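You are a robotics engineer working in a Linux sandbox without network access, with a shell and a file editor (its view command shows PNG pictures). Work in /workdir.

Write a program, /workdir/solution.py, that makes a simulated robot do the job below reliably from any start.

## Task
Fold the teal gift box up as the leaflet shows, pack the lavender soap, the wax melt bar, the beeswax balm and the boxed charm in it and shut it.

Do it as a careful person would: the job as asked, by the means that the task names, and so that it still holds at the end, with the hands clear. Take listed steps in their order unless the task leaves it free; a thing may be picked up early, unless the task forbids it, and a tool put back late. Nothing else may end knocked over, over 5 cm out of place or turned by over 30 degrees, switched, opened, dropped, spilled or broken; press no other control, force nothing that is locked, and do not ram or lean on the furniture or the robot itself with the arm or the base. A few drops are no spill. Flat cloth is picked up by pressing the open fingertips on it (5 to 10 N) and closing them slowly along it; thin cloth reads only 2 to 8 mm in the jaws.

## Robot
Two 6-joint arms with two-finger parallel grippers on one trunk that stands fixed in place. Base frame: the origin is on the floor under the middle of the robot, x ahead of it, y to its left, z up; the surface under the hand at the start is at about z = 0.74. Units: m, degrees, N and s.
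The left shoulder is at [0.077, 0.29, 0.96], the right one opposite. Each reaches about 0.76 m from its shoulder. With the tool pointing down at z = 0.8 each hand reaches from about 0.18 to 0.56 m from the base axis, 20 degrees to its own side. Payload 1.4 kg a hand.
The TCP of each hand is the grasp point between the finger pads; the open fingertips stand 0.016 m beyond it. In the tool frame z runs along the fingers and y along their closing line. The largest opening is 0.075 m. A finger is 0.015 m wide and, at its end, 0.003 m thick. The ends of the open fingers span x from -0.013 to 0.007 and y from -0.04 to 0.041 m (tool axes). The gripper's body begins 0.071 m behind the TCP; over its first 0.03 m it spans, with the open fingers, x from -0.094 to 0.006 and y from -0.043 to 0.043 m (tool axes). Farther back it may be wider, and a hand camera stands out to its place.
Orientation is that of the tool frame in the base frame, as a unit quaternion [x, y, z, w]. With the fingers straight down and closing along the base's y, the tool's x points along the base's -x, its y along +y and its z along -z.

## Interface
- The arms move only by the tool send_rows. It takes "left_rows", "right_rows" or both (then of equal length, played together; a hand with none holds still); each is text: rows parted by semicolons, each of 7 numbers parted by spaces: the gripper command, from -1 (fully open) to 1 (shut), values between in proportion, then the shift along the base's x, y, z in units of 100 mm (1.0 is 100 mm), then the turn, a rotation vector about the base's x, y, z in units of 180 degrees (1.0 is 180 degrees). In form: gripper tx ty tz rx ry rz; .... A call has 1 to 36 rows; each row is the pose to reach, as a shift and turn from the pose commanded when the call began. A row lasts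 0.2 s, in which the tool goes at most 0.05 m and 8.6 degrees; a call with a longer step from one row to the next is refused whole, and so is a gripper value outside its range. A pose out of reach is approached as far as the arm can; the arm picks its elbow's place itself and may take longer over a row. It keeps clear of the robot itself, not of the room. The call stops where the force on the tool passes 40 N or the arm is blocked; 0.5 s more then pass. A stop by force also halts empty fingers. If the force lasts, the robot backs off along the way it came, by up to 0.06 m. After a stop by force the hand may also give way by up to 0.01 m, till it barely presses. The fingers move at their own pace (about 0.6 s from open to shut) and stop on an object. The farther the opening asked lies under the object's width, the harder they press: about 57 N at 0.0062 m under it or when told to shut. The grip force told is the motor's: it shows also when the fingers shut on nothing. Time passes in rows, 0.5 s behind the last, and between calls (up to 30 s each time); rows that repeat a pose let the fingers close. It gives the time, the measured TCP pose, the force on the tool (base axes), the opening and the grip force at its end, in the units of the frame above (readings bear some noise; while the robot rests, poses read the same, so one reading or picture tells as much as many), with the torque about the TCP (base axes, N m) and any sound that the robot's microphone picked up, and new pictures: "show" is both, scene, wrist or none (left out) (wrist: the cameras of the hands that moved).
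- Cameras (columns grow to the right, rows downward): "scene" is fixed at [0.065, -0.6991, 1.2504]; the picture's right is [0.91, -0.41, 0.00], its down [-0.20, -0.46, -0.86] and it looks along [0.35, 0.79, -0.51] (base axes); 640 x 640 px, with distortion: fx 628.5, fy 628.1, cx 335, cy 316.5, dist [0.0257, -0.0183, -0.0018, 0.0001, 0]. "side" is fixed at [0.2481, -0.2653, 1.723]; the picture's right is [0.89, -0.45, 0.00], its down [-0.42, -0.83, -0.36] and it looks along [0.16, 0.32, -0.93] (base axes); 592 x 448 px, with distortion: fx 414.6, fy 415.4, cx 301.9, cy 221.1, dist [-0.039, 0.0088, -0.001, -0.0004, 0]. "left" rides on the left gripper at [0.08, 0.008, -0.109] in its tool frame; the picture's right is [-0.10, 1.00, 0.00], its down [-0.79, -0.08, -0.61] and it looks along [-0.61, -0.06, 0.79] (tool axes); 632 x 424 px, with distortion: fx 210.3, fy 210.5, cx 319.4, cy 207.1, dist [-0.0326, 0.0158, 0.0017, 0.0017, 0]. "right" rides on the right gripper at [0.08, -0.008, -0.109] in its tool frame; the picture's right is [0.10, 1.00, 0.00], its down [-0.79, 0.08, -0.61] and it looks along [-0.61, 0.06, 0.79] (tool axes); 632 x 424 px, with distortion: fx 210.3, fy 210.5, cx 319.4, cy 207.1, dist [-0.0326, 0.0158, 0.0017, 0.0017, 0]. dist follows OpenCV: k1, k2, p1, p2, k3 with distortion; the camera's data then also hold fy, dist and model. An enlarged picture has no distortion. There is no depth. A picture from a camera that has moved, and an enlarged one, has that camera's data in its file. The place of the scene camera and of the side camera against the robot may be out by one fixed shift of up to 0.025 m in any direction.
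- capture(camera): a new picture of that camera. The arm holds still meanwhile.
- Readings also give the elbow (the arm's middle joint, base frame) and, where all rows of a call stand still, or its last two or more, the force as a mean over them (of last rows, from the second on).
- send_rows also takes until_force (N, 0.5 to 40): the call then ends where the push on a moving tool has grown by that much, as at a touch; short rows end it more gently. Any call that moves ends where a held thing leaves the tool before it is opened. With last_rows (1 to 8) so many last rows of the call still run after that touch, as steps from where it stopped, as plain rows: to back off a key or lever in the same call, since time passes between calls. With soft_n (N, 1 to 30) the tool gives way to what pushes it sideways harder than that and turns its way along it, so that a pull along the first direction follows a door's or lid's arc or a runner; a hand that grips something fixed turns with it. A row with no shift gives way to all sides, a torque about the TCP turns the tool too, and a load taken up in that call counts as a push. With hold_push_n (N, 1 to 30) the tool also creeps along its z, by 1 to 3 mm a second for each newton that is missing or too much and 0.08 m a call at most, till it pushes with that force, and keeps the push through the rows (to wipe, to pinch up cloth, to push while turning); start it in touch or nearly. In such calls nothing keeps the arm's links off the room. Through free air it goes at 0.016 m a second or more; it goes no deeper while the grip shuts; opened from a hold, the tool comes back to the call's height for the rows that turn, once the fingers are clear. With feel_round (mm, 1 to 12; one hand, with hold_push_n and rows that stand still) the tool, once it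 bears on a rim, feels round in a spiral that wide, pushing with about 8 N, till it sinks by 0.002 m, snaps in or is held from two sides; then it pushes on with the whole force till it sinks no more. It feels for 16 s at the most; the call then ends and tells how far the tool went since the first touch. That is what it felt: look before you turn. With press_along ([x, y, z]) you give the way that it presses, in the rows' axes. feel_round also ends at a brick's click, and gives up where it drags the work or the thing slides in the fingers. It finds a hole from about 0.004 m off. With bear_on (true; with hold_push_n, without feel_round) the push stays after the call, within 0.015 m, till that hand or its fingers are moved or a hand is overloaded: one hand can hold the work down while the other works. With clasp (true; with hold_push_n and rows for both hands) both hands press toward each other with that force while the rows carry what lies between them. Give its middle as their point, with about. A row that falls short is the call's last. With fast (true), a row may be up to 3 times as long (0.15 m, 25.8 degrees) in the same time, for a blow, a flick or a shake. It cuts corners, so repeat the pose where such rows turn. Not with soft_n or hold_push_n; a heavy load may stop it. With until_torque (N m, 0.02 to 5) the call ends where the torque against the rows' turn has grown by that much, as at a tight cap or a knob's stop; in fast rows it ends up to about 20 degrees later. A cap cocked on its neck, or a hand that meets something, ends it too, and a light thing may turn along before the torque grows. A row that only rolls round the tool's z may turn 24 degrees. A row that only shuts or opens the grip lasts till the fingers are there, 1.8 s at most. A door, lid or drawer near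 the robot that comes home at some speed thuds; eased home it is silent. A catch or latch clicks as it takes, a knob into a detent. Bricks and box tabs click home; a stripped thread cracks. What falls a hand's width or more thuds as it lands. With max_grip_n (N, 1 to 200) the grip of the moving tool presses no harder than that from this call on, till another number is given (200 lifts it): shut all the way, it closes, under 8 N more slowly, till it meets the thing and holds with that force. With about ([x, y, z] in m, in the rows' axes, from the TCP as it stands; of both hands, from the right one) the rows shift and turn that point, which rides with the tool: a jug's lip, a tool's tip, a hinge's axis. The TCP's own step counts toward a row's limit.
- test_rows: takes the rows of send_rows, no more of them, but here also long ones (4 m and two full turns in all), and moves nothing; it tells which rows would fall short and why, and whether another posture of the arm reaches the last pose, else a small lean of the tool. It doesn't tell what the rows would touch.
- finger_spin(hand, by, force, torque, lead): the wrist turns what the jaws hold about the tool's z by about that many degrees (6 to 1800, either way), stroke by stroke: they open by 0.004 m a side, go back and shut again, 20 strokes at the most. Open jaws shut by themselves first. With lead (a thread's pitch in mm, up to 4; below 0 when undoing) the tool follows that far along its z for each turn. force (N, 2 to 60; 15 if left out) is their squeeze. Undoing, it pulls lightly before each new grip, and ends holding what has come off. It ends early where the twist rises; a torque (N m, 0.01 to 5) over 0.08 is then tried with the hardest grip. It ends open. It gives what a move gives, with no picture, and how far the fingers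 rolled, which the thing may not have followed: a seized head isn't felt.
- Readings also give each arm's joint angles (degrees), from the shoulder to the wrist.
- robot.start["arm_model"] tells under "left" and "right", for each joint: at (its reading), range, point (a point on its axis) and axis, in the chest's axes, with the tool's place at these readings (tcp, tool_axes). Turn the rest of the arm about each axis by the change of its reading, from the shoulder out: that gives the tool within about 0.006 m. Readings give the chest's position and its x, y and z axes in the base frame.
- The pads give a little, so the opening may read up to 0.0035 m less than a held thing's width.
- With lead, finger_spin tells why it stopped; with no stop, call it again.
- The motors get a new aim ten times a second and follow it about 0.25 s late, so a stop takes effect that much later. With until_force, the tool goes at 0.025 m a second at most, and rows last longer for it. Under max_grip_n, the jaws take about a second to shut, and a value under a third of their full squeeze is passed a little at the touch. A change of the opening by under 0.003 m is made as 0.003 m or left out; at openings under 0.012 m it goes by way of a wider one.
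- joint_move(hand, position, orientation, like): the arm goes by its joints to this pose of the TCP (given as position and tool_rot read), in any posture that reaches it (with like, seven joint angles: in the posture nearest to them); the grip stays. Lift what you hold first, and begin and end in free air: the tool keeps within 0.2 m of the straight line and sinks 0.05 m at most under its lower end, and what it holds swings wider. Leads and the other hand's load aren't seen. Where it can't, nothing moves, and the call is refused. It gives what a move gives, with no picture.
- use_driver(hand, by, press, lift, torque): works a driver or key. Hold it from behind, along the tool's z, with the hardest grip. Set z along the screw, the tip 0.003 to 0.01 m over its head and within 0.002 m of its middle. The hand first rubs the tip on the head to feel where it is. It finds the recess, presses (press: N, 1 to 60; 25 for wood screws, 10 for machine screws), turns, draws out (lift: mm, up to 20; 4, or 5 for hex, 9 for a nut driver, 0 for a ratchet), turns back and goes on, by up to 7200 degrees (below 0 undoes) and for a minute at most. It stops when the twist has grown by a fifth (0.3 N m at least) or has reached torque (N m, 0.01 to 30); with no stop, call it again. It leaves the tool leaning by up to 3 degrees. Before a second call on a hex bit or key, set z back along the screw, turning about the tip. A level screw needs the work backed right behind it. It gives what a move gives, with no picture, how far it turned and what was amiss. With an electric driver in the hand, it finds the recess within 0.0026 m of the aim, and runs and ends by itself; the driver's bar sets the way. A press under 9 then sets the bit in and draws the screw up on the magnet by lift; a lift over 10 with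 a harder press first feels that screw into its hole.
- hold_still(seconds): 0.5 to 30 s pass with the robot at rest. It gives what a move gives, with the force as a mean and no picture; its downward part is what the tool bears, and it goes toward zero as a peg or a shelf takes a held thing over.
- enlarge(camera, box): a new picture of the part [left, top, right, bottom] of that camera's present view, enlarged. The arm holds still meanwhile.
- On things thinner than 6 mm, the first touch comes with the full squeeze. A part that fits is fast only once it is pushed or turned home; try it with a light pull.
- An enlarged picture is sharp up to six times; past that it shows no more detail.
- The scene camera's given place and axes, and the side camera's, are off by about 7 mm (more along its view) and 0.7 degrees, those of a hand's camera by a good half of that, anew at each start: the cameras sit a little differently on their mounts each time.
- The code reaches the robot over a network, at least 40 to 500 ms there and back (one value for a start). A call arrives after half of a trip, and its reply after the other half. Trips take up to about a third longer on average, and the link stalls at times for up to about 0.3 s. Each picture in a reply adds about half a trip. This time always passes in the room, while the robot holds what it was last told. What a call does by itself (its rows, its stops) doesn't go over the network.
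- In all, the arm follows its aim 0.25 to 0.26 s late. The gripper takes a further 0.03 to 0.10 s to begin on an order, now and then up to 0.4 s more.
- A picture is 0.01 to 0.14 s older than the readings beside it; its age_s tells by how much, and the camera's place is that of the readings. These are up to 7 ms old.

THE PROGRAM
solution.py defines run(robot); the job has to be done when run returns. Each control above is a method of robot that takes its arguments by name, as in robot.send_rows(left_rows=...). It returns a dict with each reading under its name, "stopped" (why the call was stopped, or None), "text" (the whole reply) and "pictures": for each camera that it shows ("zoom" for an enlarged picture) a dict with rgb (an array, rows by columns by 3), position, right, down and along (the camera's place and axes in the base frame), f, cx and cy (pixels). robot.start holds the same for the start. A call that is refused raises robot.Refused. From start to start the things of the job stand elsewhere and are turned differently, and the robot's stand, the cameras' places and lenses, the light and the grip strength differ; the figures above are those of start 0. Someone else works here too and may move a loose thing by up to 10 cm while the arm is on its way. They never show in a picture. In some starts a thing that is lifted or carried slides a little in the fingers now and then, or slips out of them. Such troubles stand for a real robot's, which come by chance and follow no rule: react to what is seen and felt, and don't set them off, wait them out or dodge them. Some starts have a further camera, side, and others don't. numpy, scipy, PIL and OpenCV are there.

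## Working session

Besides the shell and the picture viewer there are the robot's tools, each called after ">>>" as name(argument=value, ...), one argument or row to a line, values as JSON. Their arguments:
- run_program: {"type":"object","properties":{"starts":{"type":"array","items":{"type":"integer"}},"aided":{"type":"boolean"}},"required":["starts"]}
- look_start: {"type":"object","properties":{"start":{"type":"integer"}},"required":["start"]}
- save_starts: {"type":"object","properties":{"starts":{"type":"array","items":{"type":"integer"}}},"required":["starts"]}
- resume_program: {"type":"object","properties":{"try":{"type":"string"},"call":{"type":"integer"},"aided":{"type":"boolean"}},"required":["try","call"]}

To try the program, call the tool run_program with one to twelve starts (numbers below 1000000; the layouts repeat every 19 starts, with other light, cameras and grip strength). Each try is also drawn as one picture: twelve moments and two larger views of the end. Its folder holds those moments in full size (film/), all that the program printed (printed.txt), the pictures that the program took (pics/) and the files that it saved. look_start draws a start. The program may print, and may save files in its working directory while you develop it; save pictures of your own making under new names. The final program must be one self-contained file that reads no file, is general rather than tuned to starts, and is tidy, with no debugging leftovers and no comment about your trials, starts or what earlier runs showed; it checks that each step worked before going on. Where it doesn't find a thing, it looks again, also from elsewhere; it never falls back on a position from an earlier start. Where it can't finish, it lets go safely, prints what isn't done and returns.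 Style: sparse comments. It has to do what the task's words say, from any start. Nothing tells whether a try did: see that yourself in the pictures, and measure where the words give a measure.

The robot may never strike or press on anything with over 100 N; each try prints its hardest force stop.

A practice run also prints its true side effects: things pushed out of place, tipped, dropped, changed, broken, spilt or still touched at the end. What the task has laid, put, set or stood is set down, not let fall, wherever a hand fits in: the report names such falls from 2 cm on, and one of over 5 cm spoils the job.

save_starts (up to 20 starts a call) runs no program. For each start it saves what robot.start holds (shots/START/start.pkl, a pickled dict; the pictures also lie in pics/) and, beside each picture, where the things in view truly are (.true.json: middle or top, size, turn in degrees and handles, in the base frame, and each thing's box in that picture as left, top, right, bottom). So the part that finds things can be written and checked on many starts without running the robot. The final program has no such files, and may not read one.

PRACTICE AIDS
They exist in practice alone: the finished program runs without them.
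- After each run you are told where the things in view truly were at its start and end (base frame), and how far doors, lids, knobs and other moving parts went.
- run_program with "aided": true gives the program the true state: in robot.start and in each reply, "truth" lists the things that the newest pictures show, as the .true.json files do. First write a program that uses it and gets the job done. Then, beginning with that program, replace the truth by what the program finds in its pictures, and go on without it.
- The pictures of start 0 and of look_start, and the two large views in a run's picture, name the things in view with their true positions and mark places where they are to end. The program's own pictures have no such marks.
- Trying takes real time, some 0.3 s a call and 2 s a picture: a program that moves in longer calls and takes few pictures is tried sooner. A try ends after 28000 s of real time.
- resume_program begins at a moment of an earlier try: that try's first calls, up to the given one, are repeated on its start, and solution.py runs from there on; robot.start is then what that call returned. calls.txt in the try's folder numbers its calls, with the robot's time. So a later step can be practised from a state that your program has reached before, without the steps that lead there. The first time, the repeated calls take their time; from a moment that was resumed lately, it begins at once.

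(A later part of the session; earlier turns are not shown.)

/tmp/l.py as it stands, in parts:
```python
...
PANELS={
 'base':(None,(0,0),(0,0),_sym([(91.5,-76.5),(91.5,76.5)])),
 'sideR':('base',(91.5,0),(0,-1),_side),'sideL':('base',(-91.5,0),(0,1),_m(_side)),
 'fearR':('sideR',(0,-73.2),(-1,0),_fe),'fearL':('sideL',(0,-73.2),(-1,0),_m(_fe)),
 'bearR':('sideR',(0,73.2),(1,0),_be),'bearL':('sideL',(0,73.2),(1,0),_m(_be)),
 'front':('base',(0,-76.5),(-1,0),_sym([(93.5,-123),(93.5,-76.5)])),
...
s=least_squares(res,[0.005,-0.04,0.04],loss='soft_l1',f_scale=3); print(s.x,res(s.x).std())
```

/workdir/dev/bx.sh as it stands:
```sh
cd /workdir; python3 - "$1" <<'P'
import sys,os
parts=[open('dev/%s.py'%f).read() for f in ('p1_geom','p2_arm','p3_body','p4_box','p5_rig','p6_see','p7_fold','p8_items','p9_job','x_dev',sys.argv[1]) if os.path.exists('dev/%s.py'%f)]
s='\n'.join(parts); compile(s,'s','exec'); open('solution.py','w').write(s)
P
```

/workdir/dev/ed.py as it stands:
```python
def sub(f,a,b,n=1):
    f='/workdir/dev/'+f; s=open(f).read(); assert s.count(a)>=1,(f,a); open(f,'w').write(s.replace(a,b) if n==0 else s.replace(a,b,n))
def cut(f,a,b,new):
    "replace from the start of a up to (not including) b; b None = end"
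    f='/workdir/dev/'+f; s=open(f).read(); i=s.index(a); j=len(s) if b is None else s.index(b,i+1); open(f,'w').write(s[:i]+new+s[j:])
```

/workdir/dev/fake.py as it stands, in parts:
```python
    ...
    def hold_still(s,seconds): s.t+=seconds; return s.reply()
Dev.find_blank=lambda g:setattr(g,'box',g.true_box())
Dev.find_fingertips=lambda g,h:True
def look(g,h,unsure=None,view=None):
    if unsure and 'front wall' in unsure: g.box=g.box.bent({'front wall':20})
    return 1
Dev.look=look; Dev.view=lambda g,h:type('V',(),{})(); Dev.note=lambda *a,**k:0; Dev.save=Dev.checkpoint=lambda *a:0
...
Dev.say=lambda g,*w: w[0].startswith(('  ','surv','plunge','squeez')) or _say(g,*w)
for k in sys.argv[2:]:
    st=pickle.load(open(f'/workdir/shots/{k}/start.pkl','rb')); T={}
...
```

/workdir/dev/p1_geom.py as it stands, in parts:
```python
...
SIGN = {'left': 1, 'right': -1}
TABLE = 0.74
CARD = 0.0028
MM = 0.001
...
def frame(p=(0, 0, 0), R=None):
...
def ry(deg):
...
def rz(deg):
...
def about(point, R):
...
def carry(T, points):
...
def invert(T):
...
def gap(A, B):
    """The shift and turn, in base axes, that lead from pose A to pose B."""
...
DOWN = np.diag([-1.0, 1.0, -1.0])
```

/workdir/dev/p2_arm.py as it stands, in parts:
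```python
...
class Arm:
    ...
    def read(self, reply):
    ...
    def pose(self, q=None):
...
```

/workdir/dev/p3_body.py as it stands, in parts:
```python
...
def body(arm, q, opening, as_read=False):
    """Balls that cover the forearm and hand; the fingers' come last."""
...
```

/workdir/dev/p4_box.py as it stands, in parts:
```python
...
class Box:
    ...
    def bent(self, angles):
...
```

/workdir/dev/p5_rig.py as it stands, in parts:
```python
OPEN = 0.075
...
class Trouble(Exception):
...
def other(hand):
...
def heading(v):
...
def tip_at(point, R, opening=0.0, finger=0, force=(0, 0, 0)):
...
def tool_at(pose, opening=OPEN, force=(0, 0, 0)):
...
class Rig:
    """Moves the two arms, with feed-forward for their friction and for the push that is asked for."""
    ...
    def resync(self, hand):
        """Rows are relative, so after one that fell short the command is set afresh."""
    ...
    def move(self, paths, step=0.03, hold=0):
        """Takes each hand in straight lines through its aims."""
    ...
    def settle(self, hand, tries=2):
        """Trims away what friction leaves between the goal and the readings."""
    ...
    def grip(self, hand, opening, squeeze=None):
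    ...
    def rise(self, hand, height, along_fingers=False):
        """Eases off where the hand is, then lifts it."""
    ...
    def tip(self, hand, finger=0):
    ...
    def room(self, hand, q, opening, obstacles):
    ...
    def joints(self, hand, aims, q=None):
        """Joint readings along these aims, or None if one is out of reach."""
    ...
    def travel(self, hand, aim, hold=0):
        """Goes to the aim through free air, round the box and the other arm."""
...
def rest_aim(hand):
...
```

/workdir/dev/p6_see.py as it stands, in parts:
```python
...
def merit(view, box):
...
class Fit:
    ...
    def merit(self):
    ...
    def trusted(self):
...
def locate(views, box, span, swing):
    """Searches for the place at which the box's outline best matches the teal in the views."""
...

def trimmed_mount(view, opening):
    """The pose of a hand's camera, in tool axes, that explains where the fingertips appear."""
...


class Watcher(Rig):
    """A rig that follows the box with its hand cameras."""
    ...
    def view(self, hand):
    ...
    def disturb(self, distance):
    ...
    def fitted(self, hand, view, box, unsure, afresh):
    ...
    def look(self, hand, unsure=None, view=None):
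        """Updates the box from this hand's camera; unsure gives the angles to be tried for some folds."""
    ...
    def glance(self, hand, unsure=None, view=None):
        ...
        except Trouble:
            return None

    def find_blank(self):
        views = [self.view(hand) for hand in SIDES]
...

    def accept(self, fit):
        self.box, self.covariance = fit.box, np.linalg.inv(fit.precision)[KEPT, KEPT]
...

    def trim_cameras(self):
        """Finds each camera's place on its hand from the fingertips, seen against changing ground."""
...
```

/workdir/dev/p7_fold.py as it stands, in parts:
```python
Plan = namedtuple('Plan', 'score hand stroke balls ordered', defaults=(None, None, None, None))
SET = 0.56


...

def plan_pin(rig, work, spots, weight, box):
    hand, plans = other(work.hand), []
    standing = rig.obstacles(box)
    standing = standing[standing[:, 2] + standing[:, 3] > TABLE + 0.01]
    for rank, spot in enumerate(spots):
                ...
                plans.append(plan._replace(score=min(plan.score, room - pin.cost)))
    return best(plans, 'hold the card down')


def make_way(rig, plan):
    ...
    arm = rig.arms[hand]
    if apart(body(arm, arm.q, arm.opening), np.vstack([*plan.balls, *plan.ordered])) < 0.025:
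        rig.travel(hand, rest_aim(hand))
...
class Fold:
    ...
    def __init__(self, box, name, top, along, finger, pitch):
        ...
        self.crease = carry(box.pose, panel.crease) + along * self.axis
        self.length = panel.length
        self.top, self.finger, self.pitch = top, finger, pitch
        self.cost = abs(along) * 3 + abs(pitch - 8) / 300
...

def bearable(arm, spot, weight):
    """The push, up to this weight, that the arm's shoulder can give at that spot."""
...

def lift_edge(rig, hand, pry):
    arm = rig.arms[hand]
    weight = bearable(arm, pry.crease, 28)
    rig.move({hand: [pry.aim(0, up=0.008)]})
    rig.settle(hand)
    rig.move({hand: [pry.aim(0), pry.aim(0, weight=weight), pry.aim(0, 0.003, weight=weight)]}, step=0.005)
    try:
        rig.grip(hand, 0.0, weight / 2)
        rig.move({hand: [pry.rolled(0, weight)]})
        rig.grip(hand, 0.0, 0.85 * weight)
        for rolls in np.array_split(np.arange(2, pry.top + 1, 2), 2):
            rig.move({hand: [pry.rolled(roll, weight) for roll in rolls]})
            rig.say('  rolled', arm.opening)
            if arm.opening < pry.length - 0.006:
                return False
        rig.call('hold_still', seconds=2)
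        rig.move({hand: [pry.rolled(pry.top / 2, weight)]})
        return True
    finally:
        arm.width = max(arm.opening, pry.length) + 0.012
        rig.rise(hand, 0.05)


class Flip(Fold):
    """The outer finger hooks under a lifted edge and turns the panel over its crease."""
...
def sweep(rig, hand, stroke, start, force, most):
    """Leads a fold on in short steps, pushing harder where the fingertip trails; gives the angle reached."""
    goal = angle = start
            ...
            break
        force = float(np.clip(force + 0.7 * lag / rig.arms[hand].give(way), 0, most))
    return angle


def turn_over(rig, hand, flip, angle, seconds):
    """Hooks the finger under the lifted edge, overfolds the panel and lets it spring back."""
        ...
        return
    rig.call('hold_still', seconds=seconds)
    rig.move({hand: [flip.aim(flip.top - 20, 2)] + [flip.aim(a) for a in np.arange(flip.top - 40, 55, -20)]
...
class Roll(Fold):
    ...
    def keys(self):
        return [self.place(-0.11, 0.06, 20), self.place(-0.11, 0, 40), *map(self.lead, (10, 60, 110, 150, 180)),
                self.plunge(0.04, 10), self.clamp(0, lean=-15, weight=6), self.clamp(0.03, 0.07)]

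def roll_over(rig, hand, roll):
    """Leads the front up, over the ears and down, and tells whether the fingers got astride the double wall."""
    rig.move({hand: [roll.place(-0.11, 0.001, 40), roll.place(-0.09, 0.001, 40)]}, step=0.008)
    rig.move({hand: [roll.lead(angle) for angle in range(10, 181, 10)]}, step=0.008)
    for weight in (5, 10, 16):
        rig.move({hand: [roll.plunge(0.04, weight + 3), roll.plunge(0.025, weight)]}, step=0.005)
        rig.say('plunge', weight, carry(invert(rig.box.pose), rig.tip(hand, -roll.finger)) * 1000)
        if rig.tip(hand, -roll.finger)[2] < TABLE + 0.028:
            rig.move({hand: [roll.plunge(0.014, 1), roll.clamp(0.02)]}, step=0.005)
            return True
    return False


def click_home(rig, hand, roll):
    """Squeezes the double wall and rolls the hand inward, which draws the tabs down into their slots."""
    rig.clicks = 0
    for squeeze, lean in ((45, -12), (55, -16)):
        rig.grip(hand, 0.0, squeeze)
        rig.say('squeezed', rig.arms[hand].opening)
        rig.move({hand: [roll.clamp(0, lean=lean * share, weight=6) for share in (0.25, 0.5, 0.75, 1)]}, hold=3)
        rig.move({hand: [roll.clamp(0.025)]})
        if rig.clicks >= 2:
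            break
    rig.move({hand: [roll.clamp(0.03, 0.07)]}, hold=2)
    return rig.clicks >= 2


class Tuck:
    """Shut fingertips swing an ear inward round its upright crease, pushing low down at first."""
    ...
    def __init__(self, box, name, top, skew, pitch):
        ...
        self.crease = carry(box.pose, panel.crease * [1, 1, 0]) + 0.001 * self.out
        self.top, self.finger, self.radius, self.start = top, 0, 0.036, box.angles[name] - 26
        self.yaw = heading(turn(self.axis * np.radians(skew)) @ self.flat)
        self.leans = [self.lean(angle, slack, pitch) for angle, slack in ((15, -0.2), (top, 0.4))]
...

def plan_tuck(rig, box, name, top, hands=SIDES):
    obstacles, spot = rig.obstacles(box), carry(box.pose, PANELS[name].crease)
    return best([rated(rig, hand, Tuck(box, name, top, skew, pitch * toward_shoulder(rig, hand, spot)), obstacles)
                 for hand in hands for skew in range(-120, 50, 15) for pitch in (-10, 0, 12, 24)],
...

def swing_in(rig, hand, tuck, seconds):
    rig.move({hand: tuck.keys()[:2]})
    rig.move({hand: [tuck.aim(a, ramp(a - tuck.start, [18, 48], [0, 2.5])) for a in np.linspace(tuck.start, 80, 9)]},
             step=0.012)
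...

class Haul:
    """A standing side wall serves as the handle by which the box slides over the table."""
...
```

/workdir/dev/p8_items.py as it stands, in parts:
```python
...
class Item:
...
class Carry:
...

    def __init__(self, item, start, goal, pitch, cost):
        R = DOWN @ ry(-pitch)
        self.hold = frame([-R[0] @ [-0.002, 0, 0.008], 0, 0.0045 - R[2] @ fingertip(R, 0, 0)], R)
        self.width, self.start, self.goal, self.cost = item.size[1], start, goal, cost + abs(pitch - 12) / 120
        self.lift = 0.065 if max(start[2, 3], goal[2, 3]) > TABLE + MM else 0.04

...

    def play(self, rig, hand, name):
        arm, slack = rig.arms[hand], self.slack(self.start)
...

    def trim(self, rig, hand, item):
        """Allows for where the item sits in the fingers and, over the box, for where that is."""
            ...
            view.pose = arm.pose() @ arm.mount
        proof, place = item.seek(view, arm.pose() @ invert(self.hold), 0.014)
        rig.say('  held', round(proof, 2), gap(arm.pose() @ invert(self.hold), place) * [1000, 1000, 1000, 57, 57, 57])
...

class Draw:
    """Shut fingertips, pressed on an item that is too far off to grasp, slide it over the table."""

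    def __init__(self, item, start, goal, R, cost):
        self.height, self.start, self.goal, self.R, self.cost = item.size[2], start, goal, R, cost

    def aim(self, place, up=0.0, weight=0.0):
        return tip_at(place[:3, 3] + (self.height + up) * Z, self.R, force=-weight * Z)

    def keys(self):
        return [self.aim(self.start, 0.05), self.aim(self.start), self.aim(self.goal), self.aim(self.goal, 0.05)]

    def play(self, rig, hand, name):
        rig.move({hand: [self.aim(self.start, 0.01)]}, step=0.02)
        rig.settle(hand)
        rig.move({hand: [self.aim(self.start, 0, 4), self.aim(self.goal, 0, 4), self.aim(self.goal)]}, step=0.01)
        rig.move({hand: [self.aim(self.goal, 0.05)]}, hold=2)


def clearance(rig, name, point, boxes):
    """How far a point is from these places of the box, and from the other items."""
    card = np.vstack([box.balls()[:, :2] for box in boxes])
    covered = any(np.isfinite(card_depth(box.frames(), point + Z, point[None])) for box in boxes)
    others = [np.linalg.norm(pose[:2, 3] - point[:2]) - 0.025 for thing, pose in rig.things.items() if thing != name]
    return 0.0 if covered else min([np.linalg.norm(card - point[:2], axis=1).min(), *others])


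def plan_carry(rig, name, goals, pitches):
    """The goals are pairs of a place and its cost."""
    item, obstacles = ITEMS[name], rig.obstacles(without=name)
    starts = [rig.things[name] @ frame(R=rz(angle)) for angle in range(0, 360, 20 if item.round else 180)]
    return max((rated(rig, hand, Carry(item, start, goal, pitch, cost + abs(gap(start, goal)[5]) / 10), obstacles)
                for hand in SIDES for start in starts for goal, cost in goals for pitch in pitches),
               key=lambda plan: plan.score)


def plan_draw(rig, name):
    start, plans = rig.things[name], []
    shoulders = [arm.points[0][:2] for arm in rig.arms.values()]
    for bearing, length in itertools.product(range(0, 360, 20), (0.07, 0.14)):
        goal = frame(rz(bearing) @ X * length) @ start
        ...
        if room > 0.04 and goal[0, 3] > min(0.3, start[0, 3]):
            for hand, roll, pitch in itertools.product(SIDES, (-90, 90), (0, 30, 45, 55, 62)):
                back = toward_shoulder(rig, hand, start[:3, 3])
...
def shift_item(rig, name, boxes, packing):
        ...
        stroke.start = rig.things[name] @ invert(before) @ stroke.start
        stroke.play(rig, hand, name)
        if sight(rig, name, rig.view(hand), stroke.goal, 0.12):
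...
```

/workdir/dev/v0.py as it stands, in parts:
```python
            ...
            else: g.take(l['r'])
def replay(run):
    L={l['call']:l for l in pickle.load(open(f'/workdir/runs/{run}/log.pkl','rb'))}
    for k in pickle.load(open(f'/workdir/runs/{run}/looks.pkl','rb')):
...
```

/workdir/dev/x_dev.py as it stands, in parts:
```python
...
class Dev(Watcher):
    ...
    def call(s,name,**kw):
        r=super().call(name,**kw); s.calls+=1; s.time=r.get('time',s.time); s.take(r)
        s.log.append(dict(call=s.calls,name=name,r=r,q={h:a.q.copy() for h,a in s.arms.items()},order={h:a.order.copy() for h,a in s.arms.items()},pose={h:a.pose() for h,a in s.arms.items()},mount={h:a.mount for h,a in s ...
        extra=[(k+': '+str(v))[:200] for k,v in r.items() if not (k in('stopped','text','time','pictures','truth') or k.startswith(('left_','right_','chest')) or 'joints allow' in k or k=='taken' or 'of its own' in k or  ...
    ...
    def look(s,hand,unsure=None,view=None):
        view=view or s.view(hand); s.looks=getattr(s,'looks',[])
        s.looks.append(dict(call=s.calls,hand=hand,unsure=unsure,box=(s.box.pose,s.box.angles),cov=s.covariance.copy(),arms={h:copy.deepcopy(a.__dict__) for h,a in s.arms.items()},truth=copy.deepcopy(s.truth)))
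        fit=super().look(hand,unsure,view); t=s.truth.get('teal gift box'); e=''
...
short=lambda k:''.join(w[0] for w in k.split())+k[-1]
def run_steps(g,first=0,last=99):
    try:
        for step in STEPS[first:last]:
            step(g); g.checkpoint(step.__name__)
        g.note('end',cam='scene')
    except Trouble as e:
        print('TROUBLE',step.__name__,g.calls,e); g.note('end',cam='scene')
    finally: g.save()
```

```bash
cd /workdir/dev; python3 - <<'E'
from ed import *
# ---- p6: general search for the box
cut('p6_see.py','    def find_blank','    def accept','''    def find_box(self):
        views, angles = [self.view(hand) for hand in SIDES], self.box and self.box.angles
        guesses = [locate(views, Box(frame([0.42, 0, TABLE], rz(yaw)), angles), 0.2, 48) for yaw in range(0, 360, 90)]
        fits = [[self.fitted(hand, view, guess, {}, True) for hand, view in zip(SIDES, views)] for guess in guesses]
        fit = max(max(fits, key=lambda pair: sum(fit.merit for fit in pair)), key=lambda fit: fit.merit)
        if not fit.trusted():
            raise Trouble('the box is not seen')
        self.accept(fit)

''')
# ---- p7
sub('p7_fold.py','''def bearable(''','''def plan_pinned(rig, kind, name, top, spots):
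    """The best pair of a stroke by one hand and a pin by the other."""
    pairs = []
    for hand in SIDES:
        with suppress(Trouble):
            work = plan_fold(rig, kind, name, top, [hand])
            pairs.append((work, plan_pin(rig, work, [rig.box.at(*spot, 3) for spot in spots], 22)))
    if not pairs:
        raise Trouble(f'the hands cannot fold the {name}')
    return max(pairs, key=lambda pair: pair[0].score + pair[1].score)


def bearable(''')
sub('p7_fold.py','def plan_pin(rig, work, spots, weight, box):','def plan_pin(rig, work, spots, weight):')
sub('p7_fold.py','    standing = rig.obstacles(box)\n','    standing = rig.obstacles()\n')
sub('p7_fold.py','''        self.length = panel.length
''','''        self.length, self.start = panel.length, box.angles[name]
''')
cut('p7_fold.py','def lift_edge','class Flip','''def lift_edge(rig, hand, pry):
    arm, first = rig.arms[hand], max(0.0, 0.75 * pry.start - 2)
    weight = bearable(arm, pry.crease, 28)
    rig.move({hand: [pry.aim(first, up=0.008)]})
    rig.settle(hand)
    rig.move({hand: [pry.aim(first), pry.aim(first, weight=weight), pry.aim(first, 0.003, weight=weight)]}, step=0.005)
    rig.grip(hand, 0.0, weight / 2)
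    rig.move({hand: [pry.rolled(first, weight)]})
    rig.grip(hand, 0.0, 0.8 * weight)
    for rolls in np.array_split(np.arange(first + 2, pry.top + 1, 2), 2):
        rig.move({hand: [pry.rolled(roll, weight) for roll in rolls]})
        rig.say('  rolled', arm.opening, arm.force)
        if arm.opening < pry.length - 0.008:
            break
    else:
        rig.call('hold_still', seconds=2)
        rig.move({hand: [pry.rolled(pry.top / 2, weight)]})
    arm.width = max(arm.opening, pry.length) + 0.012
    rig.rise(hand, 0.05)


''')
sub('p7_fold.py','''            return None
        angle = goal''','''            raise Trouble('the finger has slipped off the card')
        angle = goal''')
sub('p7_fold.py','''0, most))
    return angle
''','''0, most))
''')
sub('p7_fold.py','pushing harder where the fingertip trails; gives the angle reached.','pushing harder where the fingertip trails.')
cut('p7_fold.py','def turn_over',"    rig.call('hold_still', seconds=seconds)",'''def turn_over(rig, hand, flip, seconds):
    """Hooks the finger under the lifted edge, overfolds the panel and lets it spring back."""
    angle = flip.start
    rig.move({hand: [flip.aim(angle, back=0.012)]}, step=0.015)
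    rig.move({hand: [flip.aim(angle), flip.aim(angle + 2, 3)]}, step=0.008)
    sweep(rig, hand, flip, angle + 2, 5, 12)
''')
sub('p7_fold.py',"self.place(-0.11, 0.06, 20), self.place(-0.11, 0, 40), *map","self.place(-0.11, 0.06, 20), self.place(-0.11, 0.007, 40), *map")
cut('p7_fold.py','def roll_over','class Tuck','''def roll_over(rig, hand, roll):
    """Leads the front up, over the ears and down, until the fingers are astride the double wall."""
    rig.move({hand: [roll.place(-0.11, 0.007, 40), roll.place(-0.092, 0.007, 40)]}, step=0.008)
    rig.move({hand: [roll.lead(angle) for angle in range(10, 181, 10)]}, step=0.008)
    for weight in (5, 10, 16):
        rig.move({hand: [roll.plunge(0.04, weight + 3), roll.plunge(0.025, weight)]}, step=0.005)
        rig.say('plunge', weight, carry(invert(rig.box.pose), rig.tip(hand, -roll.finger)) * 1000)
        if rig.tip(hand, -roll.finger)[2] < TABLE + 0.028:
            rig.move({hand: [roll.plunge(0.014, 1), roll.clamp(0.02)]}, step=0.005)
            return
    raise Trouble('the inner wall does not go down')


def click_home(rig, hand, roll):
    """Squeezes the double wall and rolls the hand inward, which draws the tabs down into their slots."""
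    rig.clicks = 0
    for squeeze, lean in ((45, -12), (55, -14), (55, -17), (55, -20)):
        rig.grip(hand, 0.0, squeeze)
        rig.say('squeezed', rig.arms[hand].opening)
        rig.move({hand: [roll.clamp(0, lean=lean * share, weight=6) for share in (0.25, 0.5, 0.75, 1)]}, hold=3)
        rig.say('  leaned', rig.arms[hand].opening, [arm.force for arm in rig.arms.values()])
        rig.move({hand: [roll.clamp(0.025)]})
        if rig.clicks >= 2:
            break
    rig.move({hand: [roll.clamp(0.03, 0.07)]}, hold=2)


''')
sub('p7_fold.py',"        self.top, self.finger, self.radius, self.start = top, 0, 0.036, box.angles[name] - 26\n",
"        self.top, self.finger, self.radius = top, 0, 0.036\n        self.start = box.angles[name] - 32 if box.angles[name] > 5 else SPLAYED - 26\n")
sub('p7_fold.py',"SET = 0.56\n","# A crease keeps this share of its fold. A side that is folded nearly flat leaves its ears splayed outward.\nSET, SPLAYED = 0.56, -42\n")
cut('p7_fold.py','def plan_tuck','    return best([rated(rig, hand, Tuck','''def plan_tuck(rig, hand, name, top):
    obstacles, back = rig.obstacles(), toward_shoulder(rig, hand, carry(rig.box.pose, PANELS[name].crease))
''')
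cut('p7_fold.py','    return best([rated(rig, hand, Tuck','def swing_in','''    return best([rated(rig, hand, Tuck(rig.box, name, top, skew, pitch * back), obstacles)
                 for skew in range(-120, 50, 15) for pitch in (-10, 0, 12, 24)], 'fold the ' + name)


''')
sub('p7_fold.py',"    rig.move({hand: tuck.keys()[:2]})\n","    rig.move({hand: tuck.keys()[:2]}, step=0.015)\n")
sub('p7_fold.py','''class Haul:''','''class Draw:
    """Shut fingertips, pressed down at a point that goes with a thing, slide that from the start to the goal."""

    def __init__(self, touch, start, goal, R, cost):
        self.touch, self.start, self.goal, self.R, self.cost = touch, start, goal, R, cost

    def aim(self, place, up=0.0, weight=0.0):
        return tip_at(carry(place, self.touch) + up * Z, self.R, force=-weight * Z)

    def keys(self):
        return [self.aim(self.start, 0.05), self.aim(self.start), self.aim(self.goal), self.aim(self.goal, 0.05)]

    def play(self, rig, hand):
        rig.move({hand: [self.aim(self.start, 0.01)]}, step=0.02)
        rig.settle(hand)
        rig.move({hand: [self.aim(self.start, 0, 4), self.aim(self.goal, 0, 4), self.aim(self.goal)]}, step=0.01)
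        rig.move({hand: [self.aim(self.goal, 0.05)]}, hold=2)


def draws(rig, touch, start, goal, cost, obstacles):
    for hand, roll, pitch in itertools.product(SIDES, (-90, 0, 90), (0, 15, 30, 45, 55, 62)):
        back = toward_shoulder(rig, hand, carry(start, touch))
        R = attitude(heading(-back) + roll, pitch * back)
        yield rated(rig, hand, Draw(touch, start, goal, R, cost + pitch / 400), obstacles)


def plan_turn(rig, angle):
    """A fingertip on the table pushes one end of the flat blank aside, which turns it about the other."""
    plans, sense = [], np.sign(angle)
    for (x, y), centre in (((210, -137), -75), ((-150, 100), 165)):
        touch = MM * np.array([x, y * sense, 0])
        goal = about(rig.box.at(centre, 0), rz(angle)) @ rig.box.pose
        if min(carry(place, touch)[0] for place in (rig.box.pose, goal)) > 0.29:
            plans += draws(rig, touch, rig.box.pose, goal, abs(goal[0, 3] - 0.4), rig.obstacles())
    return best(plans, 'turn the blank')


def slide_blank(rig, plan):
    hand, draw = plan.hand, plan.stroke
    make_way(rig, plan)
    rig.travel(hand, draw.keys()[0], hold=2)
    draw.start = recheck(rig, hand, needed=False) @ draw.start
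    draw.play(rig, hand)
    rig.box = Box(draw.goal, rig.box.angles)
    rig.disturb(0.02)
    rig.look(hand)


class Haul:''')
# ---- p8
cut('p8_items.py','class Draw:','def clearance','')
cut('p8_items.py','            for hand, roll, pitch in itertools.product(SIDES, (-90, 90)','    return best(plans','''            plans += draws(rig, ITEMS[name].size * Z, start, goal, awkward, rig.obstacles(without=name))
''')
sub('p8_items.py','''    def __init__(self, item, start, goal, pitch, cost):
        R = DOWN @ ry(-pitch)''','''    def __init__(self, item, start, goal, pitch, cost):
        R, self.item = DOWN @ ry(-pitch), item''')
cut('p8_items.py','    def play(self, rig, hand, name):','    def trim','''    def play(self, rig, hand):
        arm, slack = rig.arms[hand], self.slack(self.start)
        rig.move({hand: [self.aim(self.start, up, slack) for up in (0.065, 0.024)]}, step=0.02)
        rig.settle(hand)
        rig.move({hand: [self.aim(self.start, 0, slack)]}, step=0.012, hold=1)
        rig.grip(hand, 0.0, 12)
        rig.say('  gripped', arm.opening)
        if not self.holds(arm):
            raise Trouble('the fingers have missed an item')
        try:
            rig.move({hand: [self.aim(self.start, self.lift)]}, step=0.02)
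            rig.travel(hand, self.aim(self.goal, self.lift), hold=2)
            self.trim(rig, hand)
            self.set_down(rig, hand, self.goal)
        except Trouble:
            if self.holds(arm) and arm.width == 0:
                rig.rise(hand, max(0.005, self.aim(self.goal, self.lift).pose[2, 3] - arm.pose()[2, 3]))
                rig.travel(hand, self.aim(self.start, self.lift))
                self.set_down(rig, hand, self.start)
            raise

''')
sub('p8_items.py','def trim(self, rig, hand, item):','def trim(self, rig, hand):')
sub('p8_items.py','proof, place = item.seek(view, arm.pose()','proof, place = self.item.seek(view, arm.pose()')
sub('p8_items.py','stroke.play(rig, hand, name)','stroke.play(rig, hand)')
sub('p8_items.py','self.lift = 0.065 if','self.lift = 0.06 if')
E
cat > p9_job.py <<'E'

# Places of the box: with the lid away from the robot, and with the lid to its right.
LENGTHWISE = frame([0.375, 0, TABLE])
CROSSWISE = frame([0.38, 0.025, TABLE], rz(-90))
LOCKED = {'front wall': 89.5, 'wall top': 80, 'inner wall': 99} \
    | {f'{side} {name}': 90 for side in SIDES for name in ('side', 'front ear')}
SHUT = {'back wall': 88, 'lid': 92, 'lid flap': 87} | {f'{side} back ear': 89 for side in SIDES}
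RAISED, ANY = range(0, 120, 3), range(-60, 120, 3)


def survey(rig):
    """Finds the blank, and learns each arm's errors by looking at it from several postures."""
    rig.trim_cameras()
    rig.find_box()
    for hand in SIDES:
        rig.glance(hand)
    rig.move({hand: [rest_aim(hand)] for hand in SIDES})
    for hand, sign in SIGN.items():
        flip, seen = np.array([1, sign, 1]), 0
        middle = np.clip(rig.box.at(40, 0) * flip, [0.36, 0, 0], [0.43, 0.1, 1])
        for shift, yaw, lean in (([-0.03, 0.12, 0.08], 0, [0, 40, 0]), ([0.1, 0.06, 0.1], -20, [-25, 0, 0]),
                                 ([-0.02, 0.03, 0.1], -70, [0, 0, 0]), ([0, 0.1, 0.1], 50, [0, 0, 0])):
            rig.travel(hand, tool_at(frame((middle + shift) * flip, attitude(yaw * sign, lean * flip))), hold=3)
            seen += rig.glance(hand) is not None
        rig.travel(hand, rest_aim(hand))
        rig.say('surveyed', hand, seen, (rig.arms[hand].mount - rig.arms[hand].told_mount)[:3, 3] * 1000)
        if seen < 2:
            raise Trouble(f'the {hand} hand does not see the box')


def centred(box):
    return frame([0.375 if box.way(X)[0] > -0.2 else 0.41, 0, TABLE], box.pose[:3, :3])


def clear_table(rig):
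    """Sets aside the items that lie where the box is to be folded and turned."""
    search(rig, ITEMS)
    places = rig.box.pose, centred(rig.box), LENGTHWISE, CROSSWISE
    boxes = [box for start, goal in zip(places, places[1:]) for box in slide_path(Box(start), goal, 1)]
    for name in ITEMS:
        for _ in range(5):
            if clearance(rig, name, rig.things[name][:3, 3], boxes) > 0.07:
                break
            shift_item(rig, name, boxes, False)


def ready_blank(rig):
    """Slides the flat blank to the middle and turns it roughly lengthwise, either way round."""
    for _ in range(10):
        skew, goal = heading(rig.box.way(X)), centred(rig.box)
        if np.linalg.norm(gap(rig.box.pose, goal)[:3]) > 0.045:
            plan = best(draws(rig, np.array([0.055, 0, CARD]), rig.box.pose, goal, 0, rig.obstacles()), 'slide the blank')
        elif 32 < abs(skew) < 145:
            plan = plan_turn(rig, np.clip(-skew, -35, 35))
        else:
            return
        rig.say('slide', plan.hand, round(plan.score, 2), plan.stroke.touch, gap(rig.box.pose, plan.stroke.goal))
        slide_blank(rig, plan)
        rig.say('  missed by', gap(rig.box.pose, plan.stroke.goal) * [1000, 1000, 0, 0, 0, 57])
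    raise Trouble('the blank does not slide into place')


def bring(rig, goal):
    for _ in range(6):
        miss = gap(rig.box.pose, goal)
        if np.linalg.norm(miss[:3]) < 0.015 and abs(miss[5]) < 0.08:
            return
        plan = plan_haul(rig, rig.box, goal)
        rig.say('haul', plan.hand, plan.stroke.name, round(plan.score, 2))
        drag(rig, plan.hand, plan.stroke)
    raise Trouble('the box does not slide into place')


def aimed(rig, work, unsure=None):
    recheck(rig, work.hand, unsure)
    return type(work.stroke)(rig.box, *work.stroke.recipe)


def begin(rig, work, pin):
    """Pins the card, and fits the stroke to where the working hand then sees it."""
    press(rig, pin)
    rig.travel(work.hand, work.stroke.keys()[0], hold=2)
    return aimed(rig, work)


def confirm(rig, hand, name, least, angles=RAISED):
    recheck(rig, hand, {name: angles})
    if rig.box.angles[name] < least:
        raise Trouble(f'the {name} has not stayed folded')


def pry_up(rig, name):
    work = plan_fold(rig, Pry, name, 28)
    rig.say('pry', name, work.hand, round(work.score, 2), work.stroke.recipe[2:])
    make_way(rig, work)
    rig.travel(work.hand, work.stroke.keys()[0], hold=2)
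    lift_edge(rig, work.hand, aimed(rig, work))
    rig.box = rig.box.bent({name: 12})
    confirm(rig, work.hand, name, 6, range(0, 30, 2))


def fold_flat(rig, name, top, spots, seconds, follow=None):
    """Overfolds a panel that lies on the table, so that it stays up."""
    if rig.box.angles[name] < 14:
        pry_up(rig, name)
    work, pin = plan_pinned(rig, Flip, name, top, spots)
    rig.plans(name, work, pin)
    turn_over(rig, work.hand, begin(rig, work, pin), seconds)
    rig.box = rig.box.bent({name: SET * top} | (follow or {}))
    let_up(rig, pin)
    confirm(rig, work.hand, name, top / 2)


def fold_side(rig, side):
    if rig.box.angles[f'{side} side'] < 78:
        fold_flat(rig, f'{side} side', 156, [(0, -SIGN[side] * y) for y in (25, 45)], 8,
                  {f'{side} {end} ear': SPLAYED for end in ('front', 'back')})


def ease(rig, side):
    try:
        return min(plan_fold(rig, kind, f'{side} side', top).score for kind, top in ((Pry, 28), (Flip, 156)))
    except Trouble:
        return -9


def fold_sides(rig):
    """The side that is easier to reach goes up first, and is the handle to turn the box by."""
    if all(rig.box.angles[f'{side} side'] < 70 for side in SIDES):
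        ready_blank(rig)
        fold_side(rig, max(SIDES, key=lambda side: ease(rig, side) + rig.box.angles[f'{side} side'] / 10))
    bring(rig, LENGTHWISE)
    for side in SIDES:
        fold_side(rig, side)


def fold_ear(rig, side, end, top):
    name = f'{side} {end} ear'
    if rig.box.angles[name] < 52:
        bring(rig, LENGTHWISE)
        work = plan_tuck(rig, side, name, top)
        spots = [rig.box.at(25 if end == 'front' else -25, -SIGN[side] * 35, 3), rig.box.at(150, -SIGN[side] * 40, 3)]
        pin = plan_pin(rig, work, spots, 14)
        rig.plans(name, work, pin)
        swing_in(rig, side, begin(rig, work, pin), 3)
        rig.box = rig.box.bent({name: 0.7 * top})
        let_up(rig, pin)
        confirm(rig, side, name, 52, ANY)


def fold_ears(rig):
    for side in SIDES:
        fold_ear(rig, side, 'back', 118)
        fold_ear(rig, side, 'front', 105)


def fold_wings(rig):
    for side in SIDES:
        if rig.box.angles[f'{side} lid wing'] < 84:
            bring(rig, LENGTHWISE)
            fold_flat(rig, f'{side} lid wing', 168, [(195, -SIGN[side] * y) for y in (5, 20, 35)], 4)


def crease_front(rig):
    """One hand lifts the box by a side wall, so that the other can get under the front and bend it up."""
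    work = plan_fold(rig, Roll, 'front wall', 90)
    hand, holder = work.hand, other(work.hand)
    haul = plan_haul(rig, rig.box, rig.box.pose, [holder]).stroke
    rig.travel(hand, rest_aim(hand))
    take_wall(rig, holder, haul)
    rig.travel(hand, work.stroke.keys()[0], hold=2)
    roll = aimed(rig, work)
    roll.crease += 0.055 * rig.box.way(PANELS[haul.name].out)
    rig.move({hand: [roll.place(-0.115, 0.02, 40), roll.place(-0.115, 0.008, 40)]}, step=0.02)
    rig.move({holder: [haul.aim(rig.box, up=0.03)]}, step=0.015)
    rig.move({hand: [roll.place(-0.087, 0.008, 40)]}, step=0.01)
    rig.move({holder: [haul.aim(rig.box), haul.aim(rig.box, weight=6)]}, step=0.015)
    rig.move({hand: [roll.lead(angle) for angle in range(10, 61, 10)]}, step=0.01, hold=10)
    rig.move({hand: [roll.lead(30), roll.place(-0.115, 0.03, 40), roll.keys()[0]]})
    rig.box = rig.box.bent({'front wall': 22})
    leave_wall(rig, holder, haul)
    confirm(rig, hand, 'front wall', 12, range(0, 60, 2))


def fold_front(rig):
    if rig.box.angles['front wall'] < 82:
        bring(rig, CROSSWISE)
        if rig.box.angles['front wall'] < 12:
            crease_front(rig)
        work, pin = plan_pinned(rig, Roll, 'front wall', 90, [(30, y) for y in (0, 40, -40)])
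        rig.plans('front', work, pin)
        roll = begin(rig, work, pin)
        roll_over(rig, work.hand, roll)
        rig.box = rig.box.bent(LOCKED)
        rig.move({pin.hand: [pin.stroke.aim(0, 13)]})
        click_home(rig, work.hand, roll)
        let_up(rig, pin)
        confirm(rig, work.hand, 'front wall', 82, range(30, 93, 3))
    rig.box = rig.box.bent(LOCKED)


def fold_flap(rig):
    if rig.box.angles['lid flap'] < 50:
        bring(rig, CROSSWISE)
        fold_flat(rig, 'lid flap', 105, [(195, 0), (180, 30), (180, -30)], 3)


def raise_back(rig):
    """Lifts the lid by a wing until the back crease takes a set, then leads the back wall upright."""
    if rig.box.angles['back wall'] > 32:
        return
    bring(rig, CROSSWISE)
    boxes = [rig.box.bent({'back wall': angle, 'lid': 0.12 * angle}) for angle in np.linspace(0, 48, 7)]
    work = plan_fold(rig, Swing, 'back wall', 102)
    hand = work.hand
    lift = best([rated(rig, hand, Haul(boxes, f'{side} lid wing', 0.025, finger, lean * rig.box.way(X)), np.empty((0, 4)))
                 for side in SIDES for finger in (-1, 1) for lean in (0, 10, 20)], 'lift the lid')
    both = lift._replace(balls=np.r_[lift.balls, work.balls], ordered=np.r_[lift.ordered, work.ordered])
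    pin = plan_pin(rig, both, [rig.box.at(x, 0, 3) for x in (0, -20)], 14)
    rig.plans('back', work, pin)
    press(rig, pin)
    if rig.box.angles['back wall'] < 8:
        take_wall(rig, hand, lift.stroke, 10)
        rig.move({hand: [lift.stroke.aim(box) for box in boxes[1:]]}, step=0.02, hold=12)
        rig.move({hand: [lift.stroke.aim(box) for box in boxes[5:1:-1]]}, step=0.02)
        rig.box = rig.box.bent(boxes[2].angles)
        leave_wall(rig, hand, lift.stroke)
        confirm(rig, hand, 'back wall', 8, range(0, 40, 2))
    swing = Swing(rig.box, *work.stroke.recipe)
    start = rig.box.angles['back wall'] + rig.box.angles['lid']
    rig.travel(hand, swing.before(start))
    rig.move({hand: [swing.lead(start, back=0.01)] + [swing.lead(a, 1) for a in np.linspace(start, swing.top, 9)]},
             step=0.02, hold=10)
    rig.move({hand: [swing.lead(angle) for angle in (85, 70, 55, 40)] + [swing.before(40)]}, step=0.02)
    rig.box = rig.box.bent({'back wall': 43, 'lid': 1})
    rig.travel(hand, rest_aim(hand))
    let_up(rig, pin)
    confirm(rig, pin.hand, 'back wall', 32, range(0, 90, 2))


def pack(rig):
    for name in ITEMS:
        for _ in range(5):
            if in_box(rig, name):
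                break
            shift_item(rig, name, [rig.box], True)
    search(rig, ITEMS, [('left', over_box(rig))])
    if not all(in_box(rig, name) for name in ITEMS):
        raise Trouble('not everything lies in the box')


def is_shut(box):
    return box.angles['back wall'] + box.angles['lid'] > 172


def shut_lid(rig):
    if is_shut(rig.box):
        return
    bring(rig, CROSSWISE)
    work = plan_fold(rig, Nudge, 'front wall', 108)
    front, back = work.hand, other(work.hand)
    rig.travel(back, rest_aim(back))
    rig.travel(front, work.stroke.guard(0, 0.08), hold=2)
    nudge = aimed(rig, work)
    rig.move({front: [nudge.guard(0.003, 0.056)]}, step=0.015)
    rig.settle(front)
    rig.move({front: [nudge.guard(0.004, 0.048), nudge.guard(0.005, 0.048, 9)]}, step=0.005, hold=2)
    swing = plan_fold(rig, Swing, 'back wall', 180, [back]).stroke
    rig.say('shut', front, work.score, nudge.recipe, swing.recipe)
    start = rig.box.angles['back wall'] + rig.box.angles['lid']
    rig.travel(back, swing.before(start))
    rig.move({back: [swing.lead(start, back=0.01)] + [swing.lead(a, 1) for a in np.linspace(start, 115, 8)]}, step=0.02)
    rig.box = rig.box.bent({'back wall': 50, 'lid': 30})
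    rig.move({back: [swing.lead(angle, 1.5) for angle in (125, 135, 142, 146)]}, step=0.012)
    rig.move({front: [nudge.guard(0.005, 0.05), nudge.guard(0, 0.058), nudge.guard(-0.035, 0.06), nudge.keys()[0]]},
             step=0.015)
    rig.move({back: [swing.lead(angle, 2) for angle in (151, 156, swing.AJAR)]}, step=0.008, hold=2)
    rig.note('ajar')
    tuck_flap(rig, front, nudge, back, swing)
    rig.box = rig.box.bent(SHUT)
    rig.move({front: [nudge.guard(-0.02, 0.1), nudge.flush(0.05)]}, step=0.02)
    rig.settle(front)
    rig.note('over')
    rig.move({front: [nudge.flush(0), nudge.flush(0, 9)], back: [swing.lead(178, brace=1.5)] * 2}, step=0.006, hold=8)
    rig.note('flush')
    rig.move({front: [nudge.flush(0), nudge.flush(0.06)], back: [swing.lead(178), swing.lead(178, back=0.06)]}, step=0.015)
    rig.move({hand: [rest_aim(hand)] for hand in SIDES}, hold=20)
    study(rig, LID)
    if not is_shut(rig.box):
        raise Trouble('the lid has sprung open')


def let_go(rig):
    """Opens the fingers, draws each hand back the way it points and takes it to its place of rest."""
    for hand, arm in sorted(rig.arms.items(), key=lambda entry: -entry[1].push[2]):
        with suppress(Trouble):
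            if arm.adrift:
                rig.resync(hand)
            if arm.opening > arm.width + MM:
                rig.grip(hand, min(arm.opening + 0.015, OPEN))
            if rig.tip(hand)[2] < TABLE + 0.12:
                rig.rise(hand, 0.07, along_fingers=True)
    for hand in SIDES * 2:
        with suppress(Trouble):
            rig.travel(hand, rest_aim(hand))


def study(rig, folds):
    """Looks at the box from several places, to find it again and the angles of these folds."""
    rig.disturb(0.02)
    fits = []
    for hand, sign in SIGN.items():
        for x, y, z, yaw in ((0.36, 0.3, 0.93, -75), (0.37, 0.17, 0.89, -60), (0.41, 0.08, 0.9, 0)):
            aim = tool_at(frame([x, y * sign, z], attitude(yaw * sign)))
            if rig.room(hand, rig.joints(hand, [aim])[0], OPEN, rig.obstacles()) > 0.03:
                with suppress(Trouble):
                    go_over(rig, hand, aim)
                    fits.append(rig.look(hand, folds))
        rig.travel(hand, rest_aim(hand))
    if not fits:
        rig.find_box()
        raise Trouble('the box was lost from sight')
    for name, angles in [*folds.items()] * 2:
        rig.box = max((rig.box.bent({name: angle}) for angle in angles),
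                      key=lambda box: sum(merit(fit.view, Box(fit.box.pose, box.angles)) for fit in fits))
    rig.say('studied', {short(k): (round(rig.box.angles[k]), rig.truth.get(k, {}).get('now')) for k in folds})


def both(name, angles):
    return {f'{side} {name}': angles for side in SIDES}


LID = {'back wall': range(0, 96, 3), 'lid': range(0, 102, 3)}
# What each step is called, and the folds that it may have changed if it breaks off.
STEPS = (('find the blank', survey, {}),
         ('make room', clear_table, {}),
         ('fold the sides', fold_sides, both('side', RAISED) | both('front ear', (0, -20, SPLAYED))
          | both('back ear', (0, -20, SPLAYED))),
         ('fold the ears', fold_ears, both('front ear', ANY) | both('back ear', ANY)),
         ('fold the wings', fold_wings, both('lid wing', RAISED)),
         ('lock the front', fold_front, dict.fromkeys(('front wall', 'wall top', 'inner wall'), range(0, 105, 3))),
         ('fold the flap', fold_flap, {'lid flap': RAISED}),
         ('raise the back', raise_back, LID),
         ('pack the items', pack, {}),
         ('shut the lid', shut_lid, LID | {'lid flap': RAISED}))


def persist(rig, action, folds):
    """Tries a step until it has worked; after each mishap the hands let go and look afresh."""
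    for attempt in range(8):
        try:
            if attempt and rig.box:
                study(rig, folds)
            action(rig)
            return True
        except Trouble as trouble:
            print(f'Mishap: {trouble}')
            rig.note('mishap')
            let_go(rig)
    return False


def run(robot):
    rig = Watcher(robot)
    for number, (_, action, folds) in enumerate(STEPS):
        if not persist(rig, action, folds):
            print('Not done:', ', '.join(step[0] for step in STEPS[number:]))
            return
E
python3 - <<'E'
from ed import *
cut('x_dev.py','def run_steps',None,'''def run_steps(g,first=0,last=99):
    import sys,traceback
    sys.stdout=open('out.txt','w',buffering=1) if not hasattr(g.robot,'t') else sys.stdout
    try:
        for _,step,folds in STEPS[first:last]:
            if not persist(g,step,folds): print('GAVE UP',step.__name__); break
            g.checkpoint(step.__name__)
        if step is shut_lid: g.call('hold_still',seconds=20)
        g.told.clear(); g.note('end',cam='scene')
    except Exception: traceback.print_exc(file=sys.stdout); raise
    finally: g.save(); sys.stdout=sys.__stdout__
''')
sub('x_dev.py',"s.log.append(dict(call=s.calls,name=name,r=r,","s.log.append(dict(call=s.calls,name=name,r=r|{'pictures':{k:p|{'rgb':cv2.imencode('.jpg',p['rgb'],[cv2.IMWRITE_JPEG_QUALITY,90 if k in SIDES else 70])[1]} for k,p in r.get('pictures',{}).items()}},")
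sub('x_dev.py',"covariance.copy(),arms={h:copy.deepcopy(a.__dict__) for h,a in s.arms.items()},truth=copy.deepcopy(s.truth)))","covariance.copy(),arms={h:copy.deepcopy(a.__dict__) for h,a in s.arms.items()},truth=copy.deepcopy(s.truth),more=dict(things=dict(s.things),cams=s.cams)))")
sub('fake.py',"Dev.find_blank=lambda g:setattr(g,'box',g.true_box())\nDev.find_fingertips=lambda g,h:True","Dev.find_box=lambda g:setattr(g,'box',g.true_box())\nDev.trim_cameras=lambda g:0\nstudy=lambda g,f:0\nFake.Refused=KeyError")
sub('fake.py',"    if unsure and 'front wall' in unsure: g.box=g.box.bent({'front wall':20})\n","")
sub('v0.py',"def replay(run):\n    L={l['call']:l for l in pickle.load(open(f'/workdir/runs/{run}/log.pkl','rb'))}","""def load(run):
    L=pickle.load(open(f'/workdir/runs/{run}/log.pkl','rb'))
    for l in L:
        for p in l['r'].get('pictures',{}).values():
            if p['rgb'].ndim<3: p['rgb']=cv2.imdecode(p['rgb'],1)
    return L
def replay(run):
    L={l['call']:l for l in load(run)}""")
E
cat > e16.py <<'E'
def run(robot): run_steps(Dev(robot))
E
cd /workdir; sh dev/bx.sh e16; (python3 dev/fake.py 10 5 3 > /tmp/f1.txt 2>&1 &  python3 dev/fake.py 3 10 14 7 > /tmp/f2.txt 2>&1; wait); cut -c1-130 /tmp/f1.txt | grep -vE "shift|haul" | head -60; grep -E "====|slide|Mishap|GAVE|time|Error" /tmp/f2.txt | cut -c1-130
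```

```text
===== 5
43 slide left 1.0 [0.06 0.   0.  ] [-0.05 -0.14  0.    0.    0.    0.  ]
47 slide left 0.87 [-0.15  0.1   0.  ] [-0.1   0.    0.    0.    0.    0.61]
51 slide left 1.0 [0.06 0.   0.  ] [ 0.06 -0.    0.    0.    0.    0.  ]
55 slide right 0.99 [ 0.21 -0.14  0.  ] [0.04 0.02 0.   0.   0.   0.61]
60 slide left 1.0 [0.06 0.   0.  ] [-0.04 -0.02  0.    0.    0.    0.  ]
65 slide right 0.95 [ 0.21 -0.14  0.  ] [0.02 0.04 0.   0.   0.   0.61]
70 slide left 1.0 [0.06 0.   0.  ] [-0.02 -0.04  0.    0.    0.    0.  ]
75 pry left side left 1.0 (0, 1, 8)
left side left 1.0 (0, 1, 8) pin 0.93 22 [  0. -25.] [ 0.08  0.15 -0.98]
110 pry right side right 1.0 (0, -1, 8)
right side right 1.0 (0, -1, 8) pin 0.93 22 [ 0. 25.] [ 0.05 -0.17 -0.98]
left back ear left 0.87 (-75, array([-10.57,   5.68,   0.  ])) pin 0.81 14 [150. -40.] [ 0.09  0.42 -0.9 ]
left front ear left 0.76 (-120, array([-0.,  0.,  0.])) pin 0.98 14 [ 25. -35.] [-0.05  0.17 -0.98]
right back ear right 0.87 (-75, array([-10.57,  -5.68,   0.  ])) pin 0.81 14 [150.  40.] [ 0.26 -0.33 -0.91]
right front ear right 0.76 (-120, array([-0., -0.,  0.])) pin 0.98 14 [25. 35.] [-0.06 -0.16 -0.98]
186 pry left lid wing left 0.67 (0, 1, 29)
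left lid wing left 0.98 (0, 1, 15) pin 0.78 17 [195. -20.] [ 0.21  0.24 -0.95]
214 pry right lid wing right 0.67 (0, -1, 29)
right lid wing right 0.98 (0, -1, 15) pin 0.78 17 [195.  20.] [ 0.2  -0.25 -0.95]
front left 1.0 (0, 1, 8) pin 0.65 22 [30.  0.] [ 0.12  0.49 -0.87]
272 pry lid flap right 1.0 (0, -1, 8)
lid flap right 1.0 (0, -1, 8) pin 0.82 18 [195.   0.] [ 0.13 -0.31 -0.94]
Mishap: the left hand finds no way
289 pry lid flap right 1.0 (0, -1, 8)
lid flap right 1.0 (0, -1, 8) pin 0.82 18 [195.   0.] [ 0.13 -0.31 -0.94]
back right 1.0 (0, -1, 8) pin 0.93 14 [0. 0.] [-0.08 -0.16 -0.98]
379 shut left 1.0 ('front wall', 108, 0, 1, 8) ('back wall', 180, 0, -1, 15)
time 916.0999999999988 401 41
===== 3
57 slide left 1.0 [0.06 0.   0.  ] [-0.1  -0.18  0.    0.    0.    0.  ]
61 pry left side right 1.0 (0, -1, 8)
left side right 1.0 (0, -1, 8) pin 0.94 22 [  0. -25.] [-0.11 -0.07 -0.99]
105 pry right side right 1.0 (0, -1, 8)
right side right 1.0 (0, -1, 8) pin 0.93 22 [ 0. 25.] [ 0.05 -0.17 -0.98]
left back ear left 0.87 (-75, array([-10.57,   5.68,   0.  ])) pin 0.81 14 [150. -40.] [ 0.09  0.42 -0.9 ]
left front ear left 0.76 (-120, array([-0.,  0.,  0.])) pin 0.98 14 [ 25. -35.] [-0.05  0.17 -0.98]
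right back ear right 0.87 (-75, array([-10.57,  -5.68,   0.  ])) pin 0.81 14 [150.  40.] [ 0.26 -0.33 -0.91]
right front ear right 0.76 (-120, array([-0., -0.,  0.])) pin 0.98 14 [25. 35.] [-0.06 -0.16 -0.98]
181 pry left lid wing left 0.67 (0, 1, 29)
left lid wing left 0.98 (0, 1, 15) pin 0.78 17 [195. -20.] [ 0.21  0.24 -0.95]
209 pry right lid wing right 0.67 (0, -1, 29)
right lid wing right 0.98 (0, -1, 15) pin 0.78 17 [195.  20.] [ 0.2  -0.25 -0.95]
front left 1.0 (0, 1, 8) pin 0.65 22 [30.  0.] [ 0.12  0.49 -0.87]
267 pry lid flap right 1.0 (0, -1, 8)
lid flap right 1.0 (0, -1, 8) pin 0.82 18 [195.   0.] [ 0.13 -0.31 -0.94]
Mishap: the left hand finds no way
284 pry lid flap right 1.0 (0, -1, 8)
lid flap right 1.0 (0, -1, 8) pin 0.82 18 [195.   0.] [ 0.13 -0.31 -0.94]
back right 1.0 (0, -1, 8) pin 0.93 14 [0. 0.] [-0.08 -0.16 -0.98]
371 shut left 1.0 ('front wall', 108, 0, 1, 8) ('back wall', 180, 0, -1, 15)
time 876.2999999999993 393 54
===== 10
42 slide right 0.95 [ 0.21 -0.14  0.  ] [0.02 0.04 0.   0.   0.   0.61]
46 slide left 1.0 [0.06 0.   0.  ] [-0.04 -0.03  0.    0.    0.    0.  ]
time 232.30000000000024 107 12
===== 14
42 slide left 1.0 [0.06 0.   0.  ] [0.02 0.07 0.   0.   0.   0.  ]
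time 266.80000000000024 118 13
===== 7
42 slide left 1.0 [0.06 0.   0.  ] [-0.08 -0.13  0.    0.    0.    0.  ]
time 240.80000000000018 110 16
```

```bash
cd /workdir/dev; python3 - <<'E'
from ed import *
sub('p7_fold.py',"np.vstack([*plan.balls, *plan.ordered])) < 0.025","np.vstack([*plan.balls, *plan.ordered])) < 0.06")
E
cd /workdir; sh dev/bx.sh e16; python3 dev/fake.py 10 6 2>&1 | grep -E "====|Mishap|GAVE|time|Error"
```

```text
===== 6
Mishap: the left hand finds no way
time 811.1999999999994 376 38
```

```bash
cd /workdir; cat > /tmp/dbg.py <<'E'
s=open('/workdir/dev/fake.py').read()
s=s.replace("for k in sys.argv[2:]:","""_tr=Rig.travel
def tr(g,hand,aim,hold=0):
    try: _tr(g,hand,aim,hold)
    except Trouble:
        import traceback; print([f.name for f in traceback.extract_stack()][-5:])
        for h,a in g.arms.items(): print(h,a.pose()[:3,3],np.degrees(a.q))
        q=g.joints(hand,[aim])[0]; print(aim.pose[:3,3],np.degrees(q)); p=g.arms[other(hand)]
        ob=np.vstack([g.obstacles(),body(p,p.q,p.opening),body(p,p.order,p.opening,True)])
        print([g.room(hand,x,0.075,ob) for x in (g.arms[hand].goal,q)]); raise
Rig.travel=tr
for k in sys.argv[2:]:""")
exec(s)
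E
python3 /tmp/dbg.py 7 6 2>&1 | grep -A5 "^\['"
```

```text
['fold_flap', 'fold_flat', 'begin', 'press', 'tr']
left [0.38 0.1  0.77] [ 30.57  39.56 101.71  31.84  94.06  30.32]
right [ 0.33 -0.3   0.93] [  0.    10.19 104.89  64.92  90.     0.  ]
[ 0.38 -0.17  0.82] [49.62 57.18 60.76 42.89 84.2  84.84]
[np.float64(0.01011919136929662), np.float64(0.04925772268875739)]
Mishap: the left hand finds no way
```

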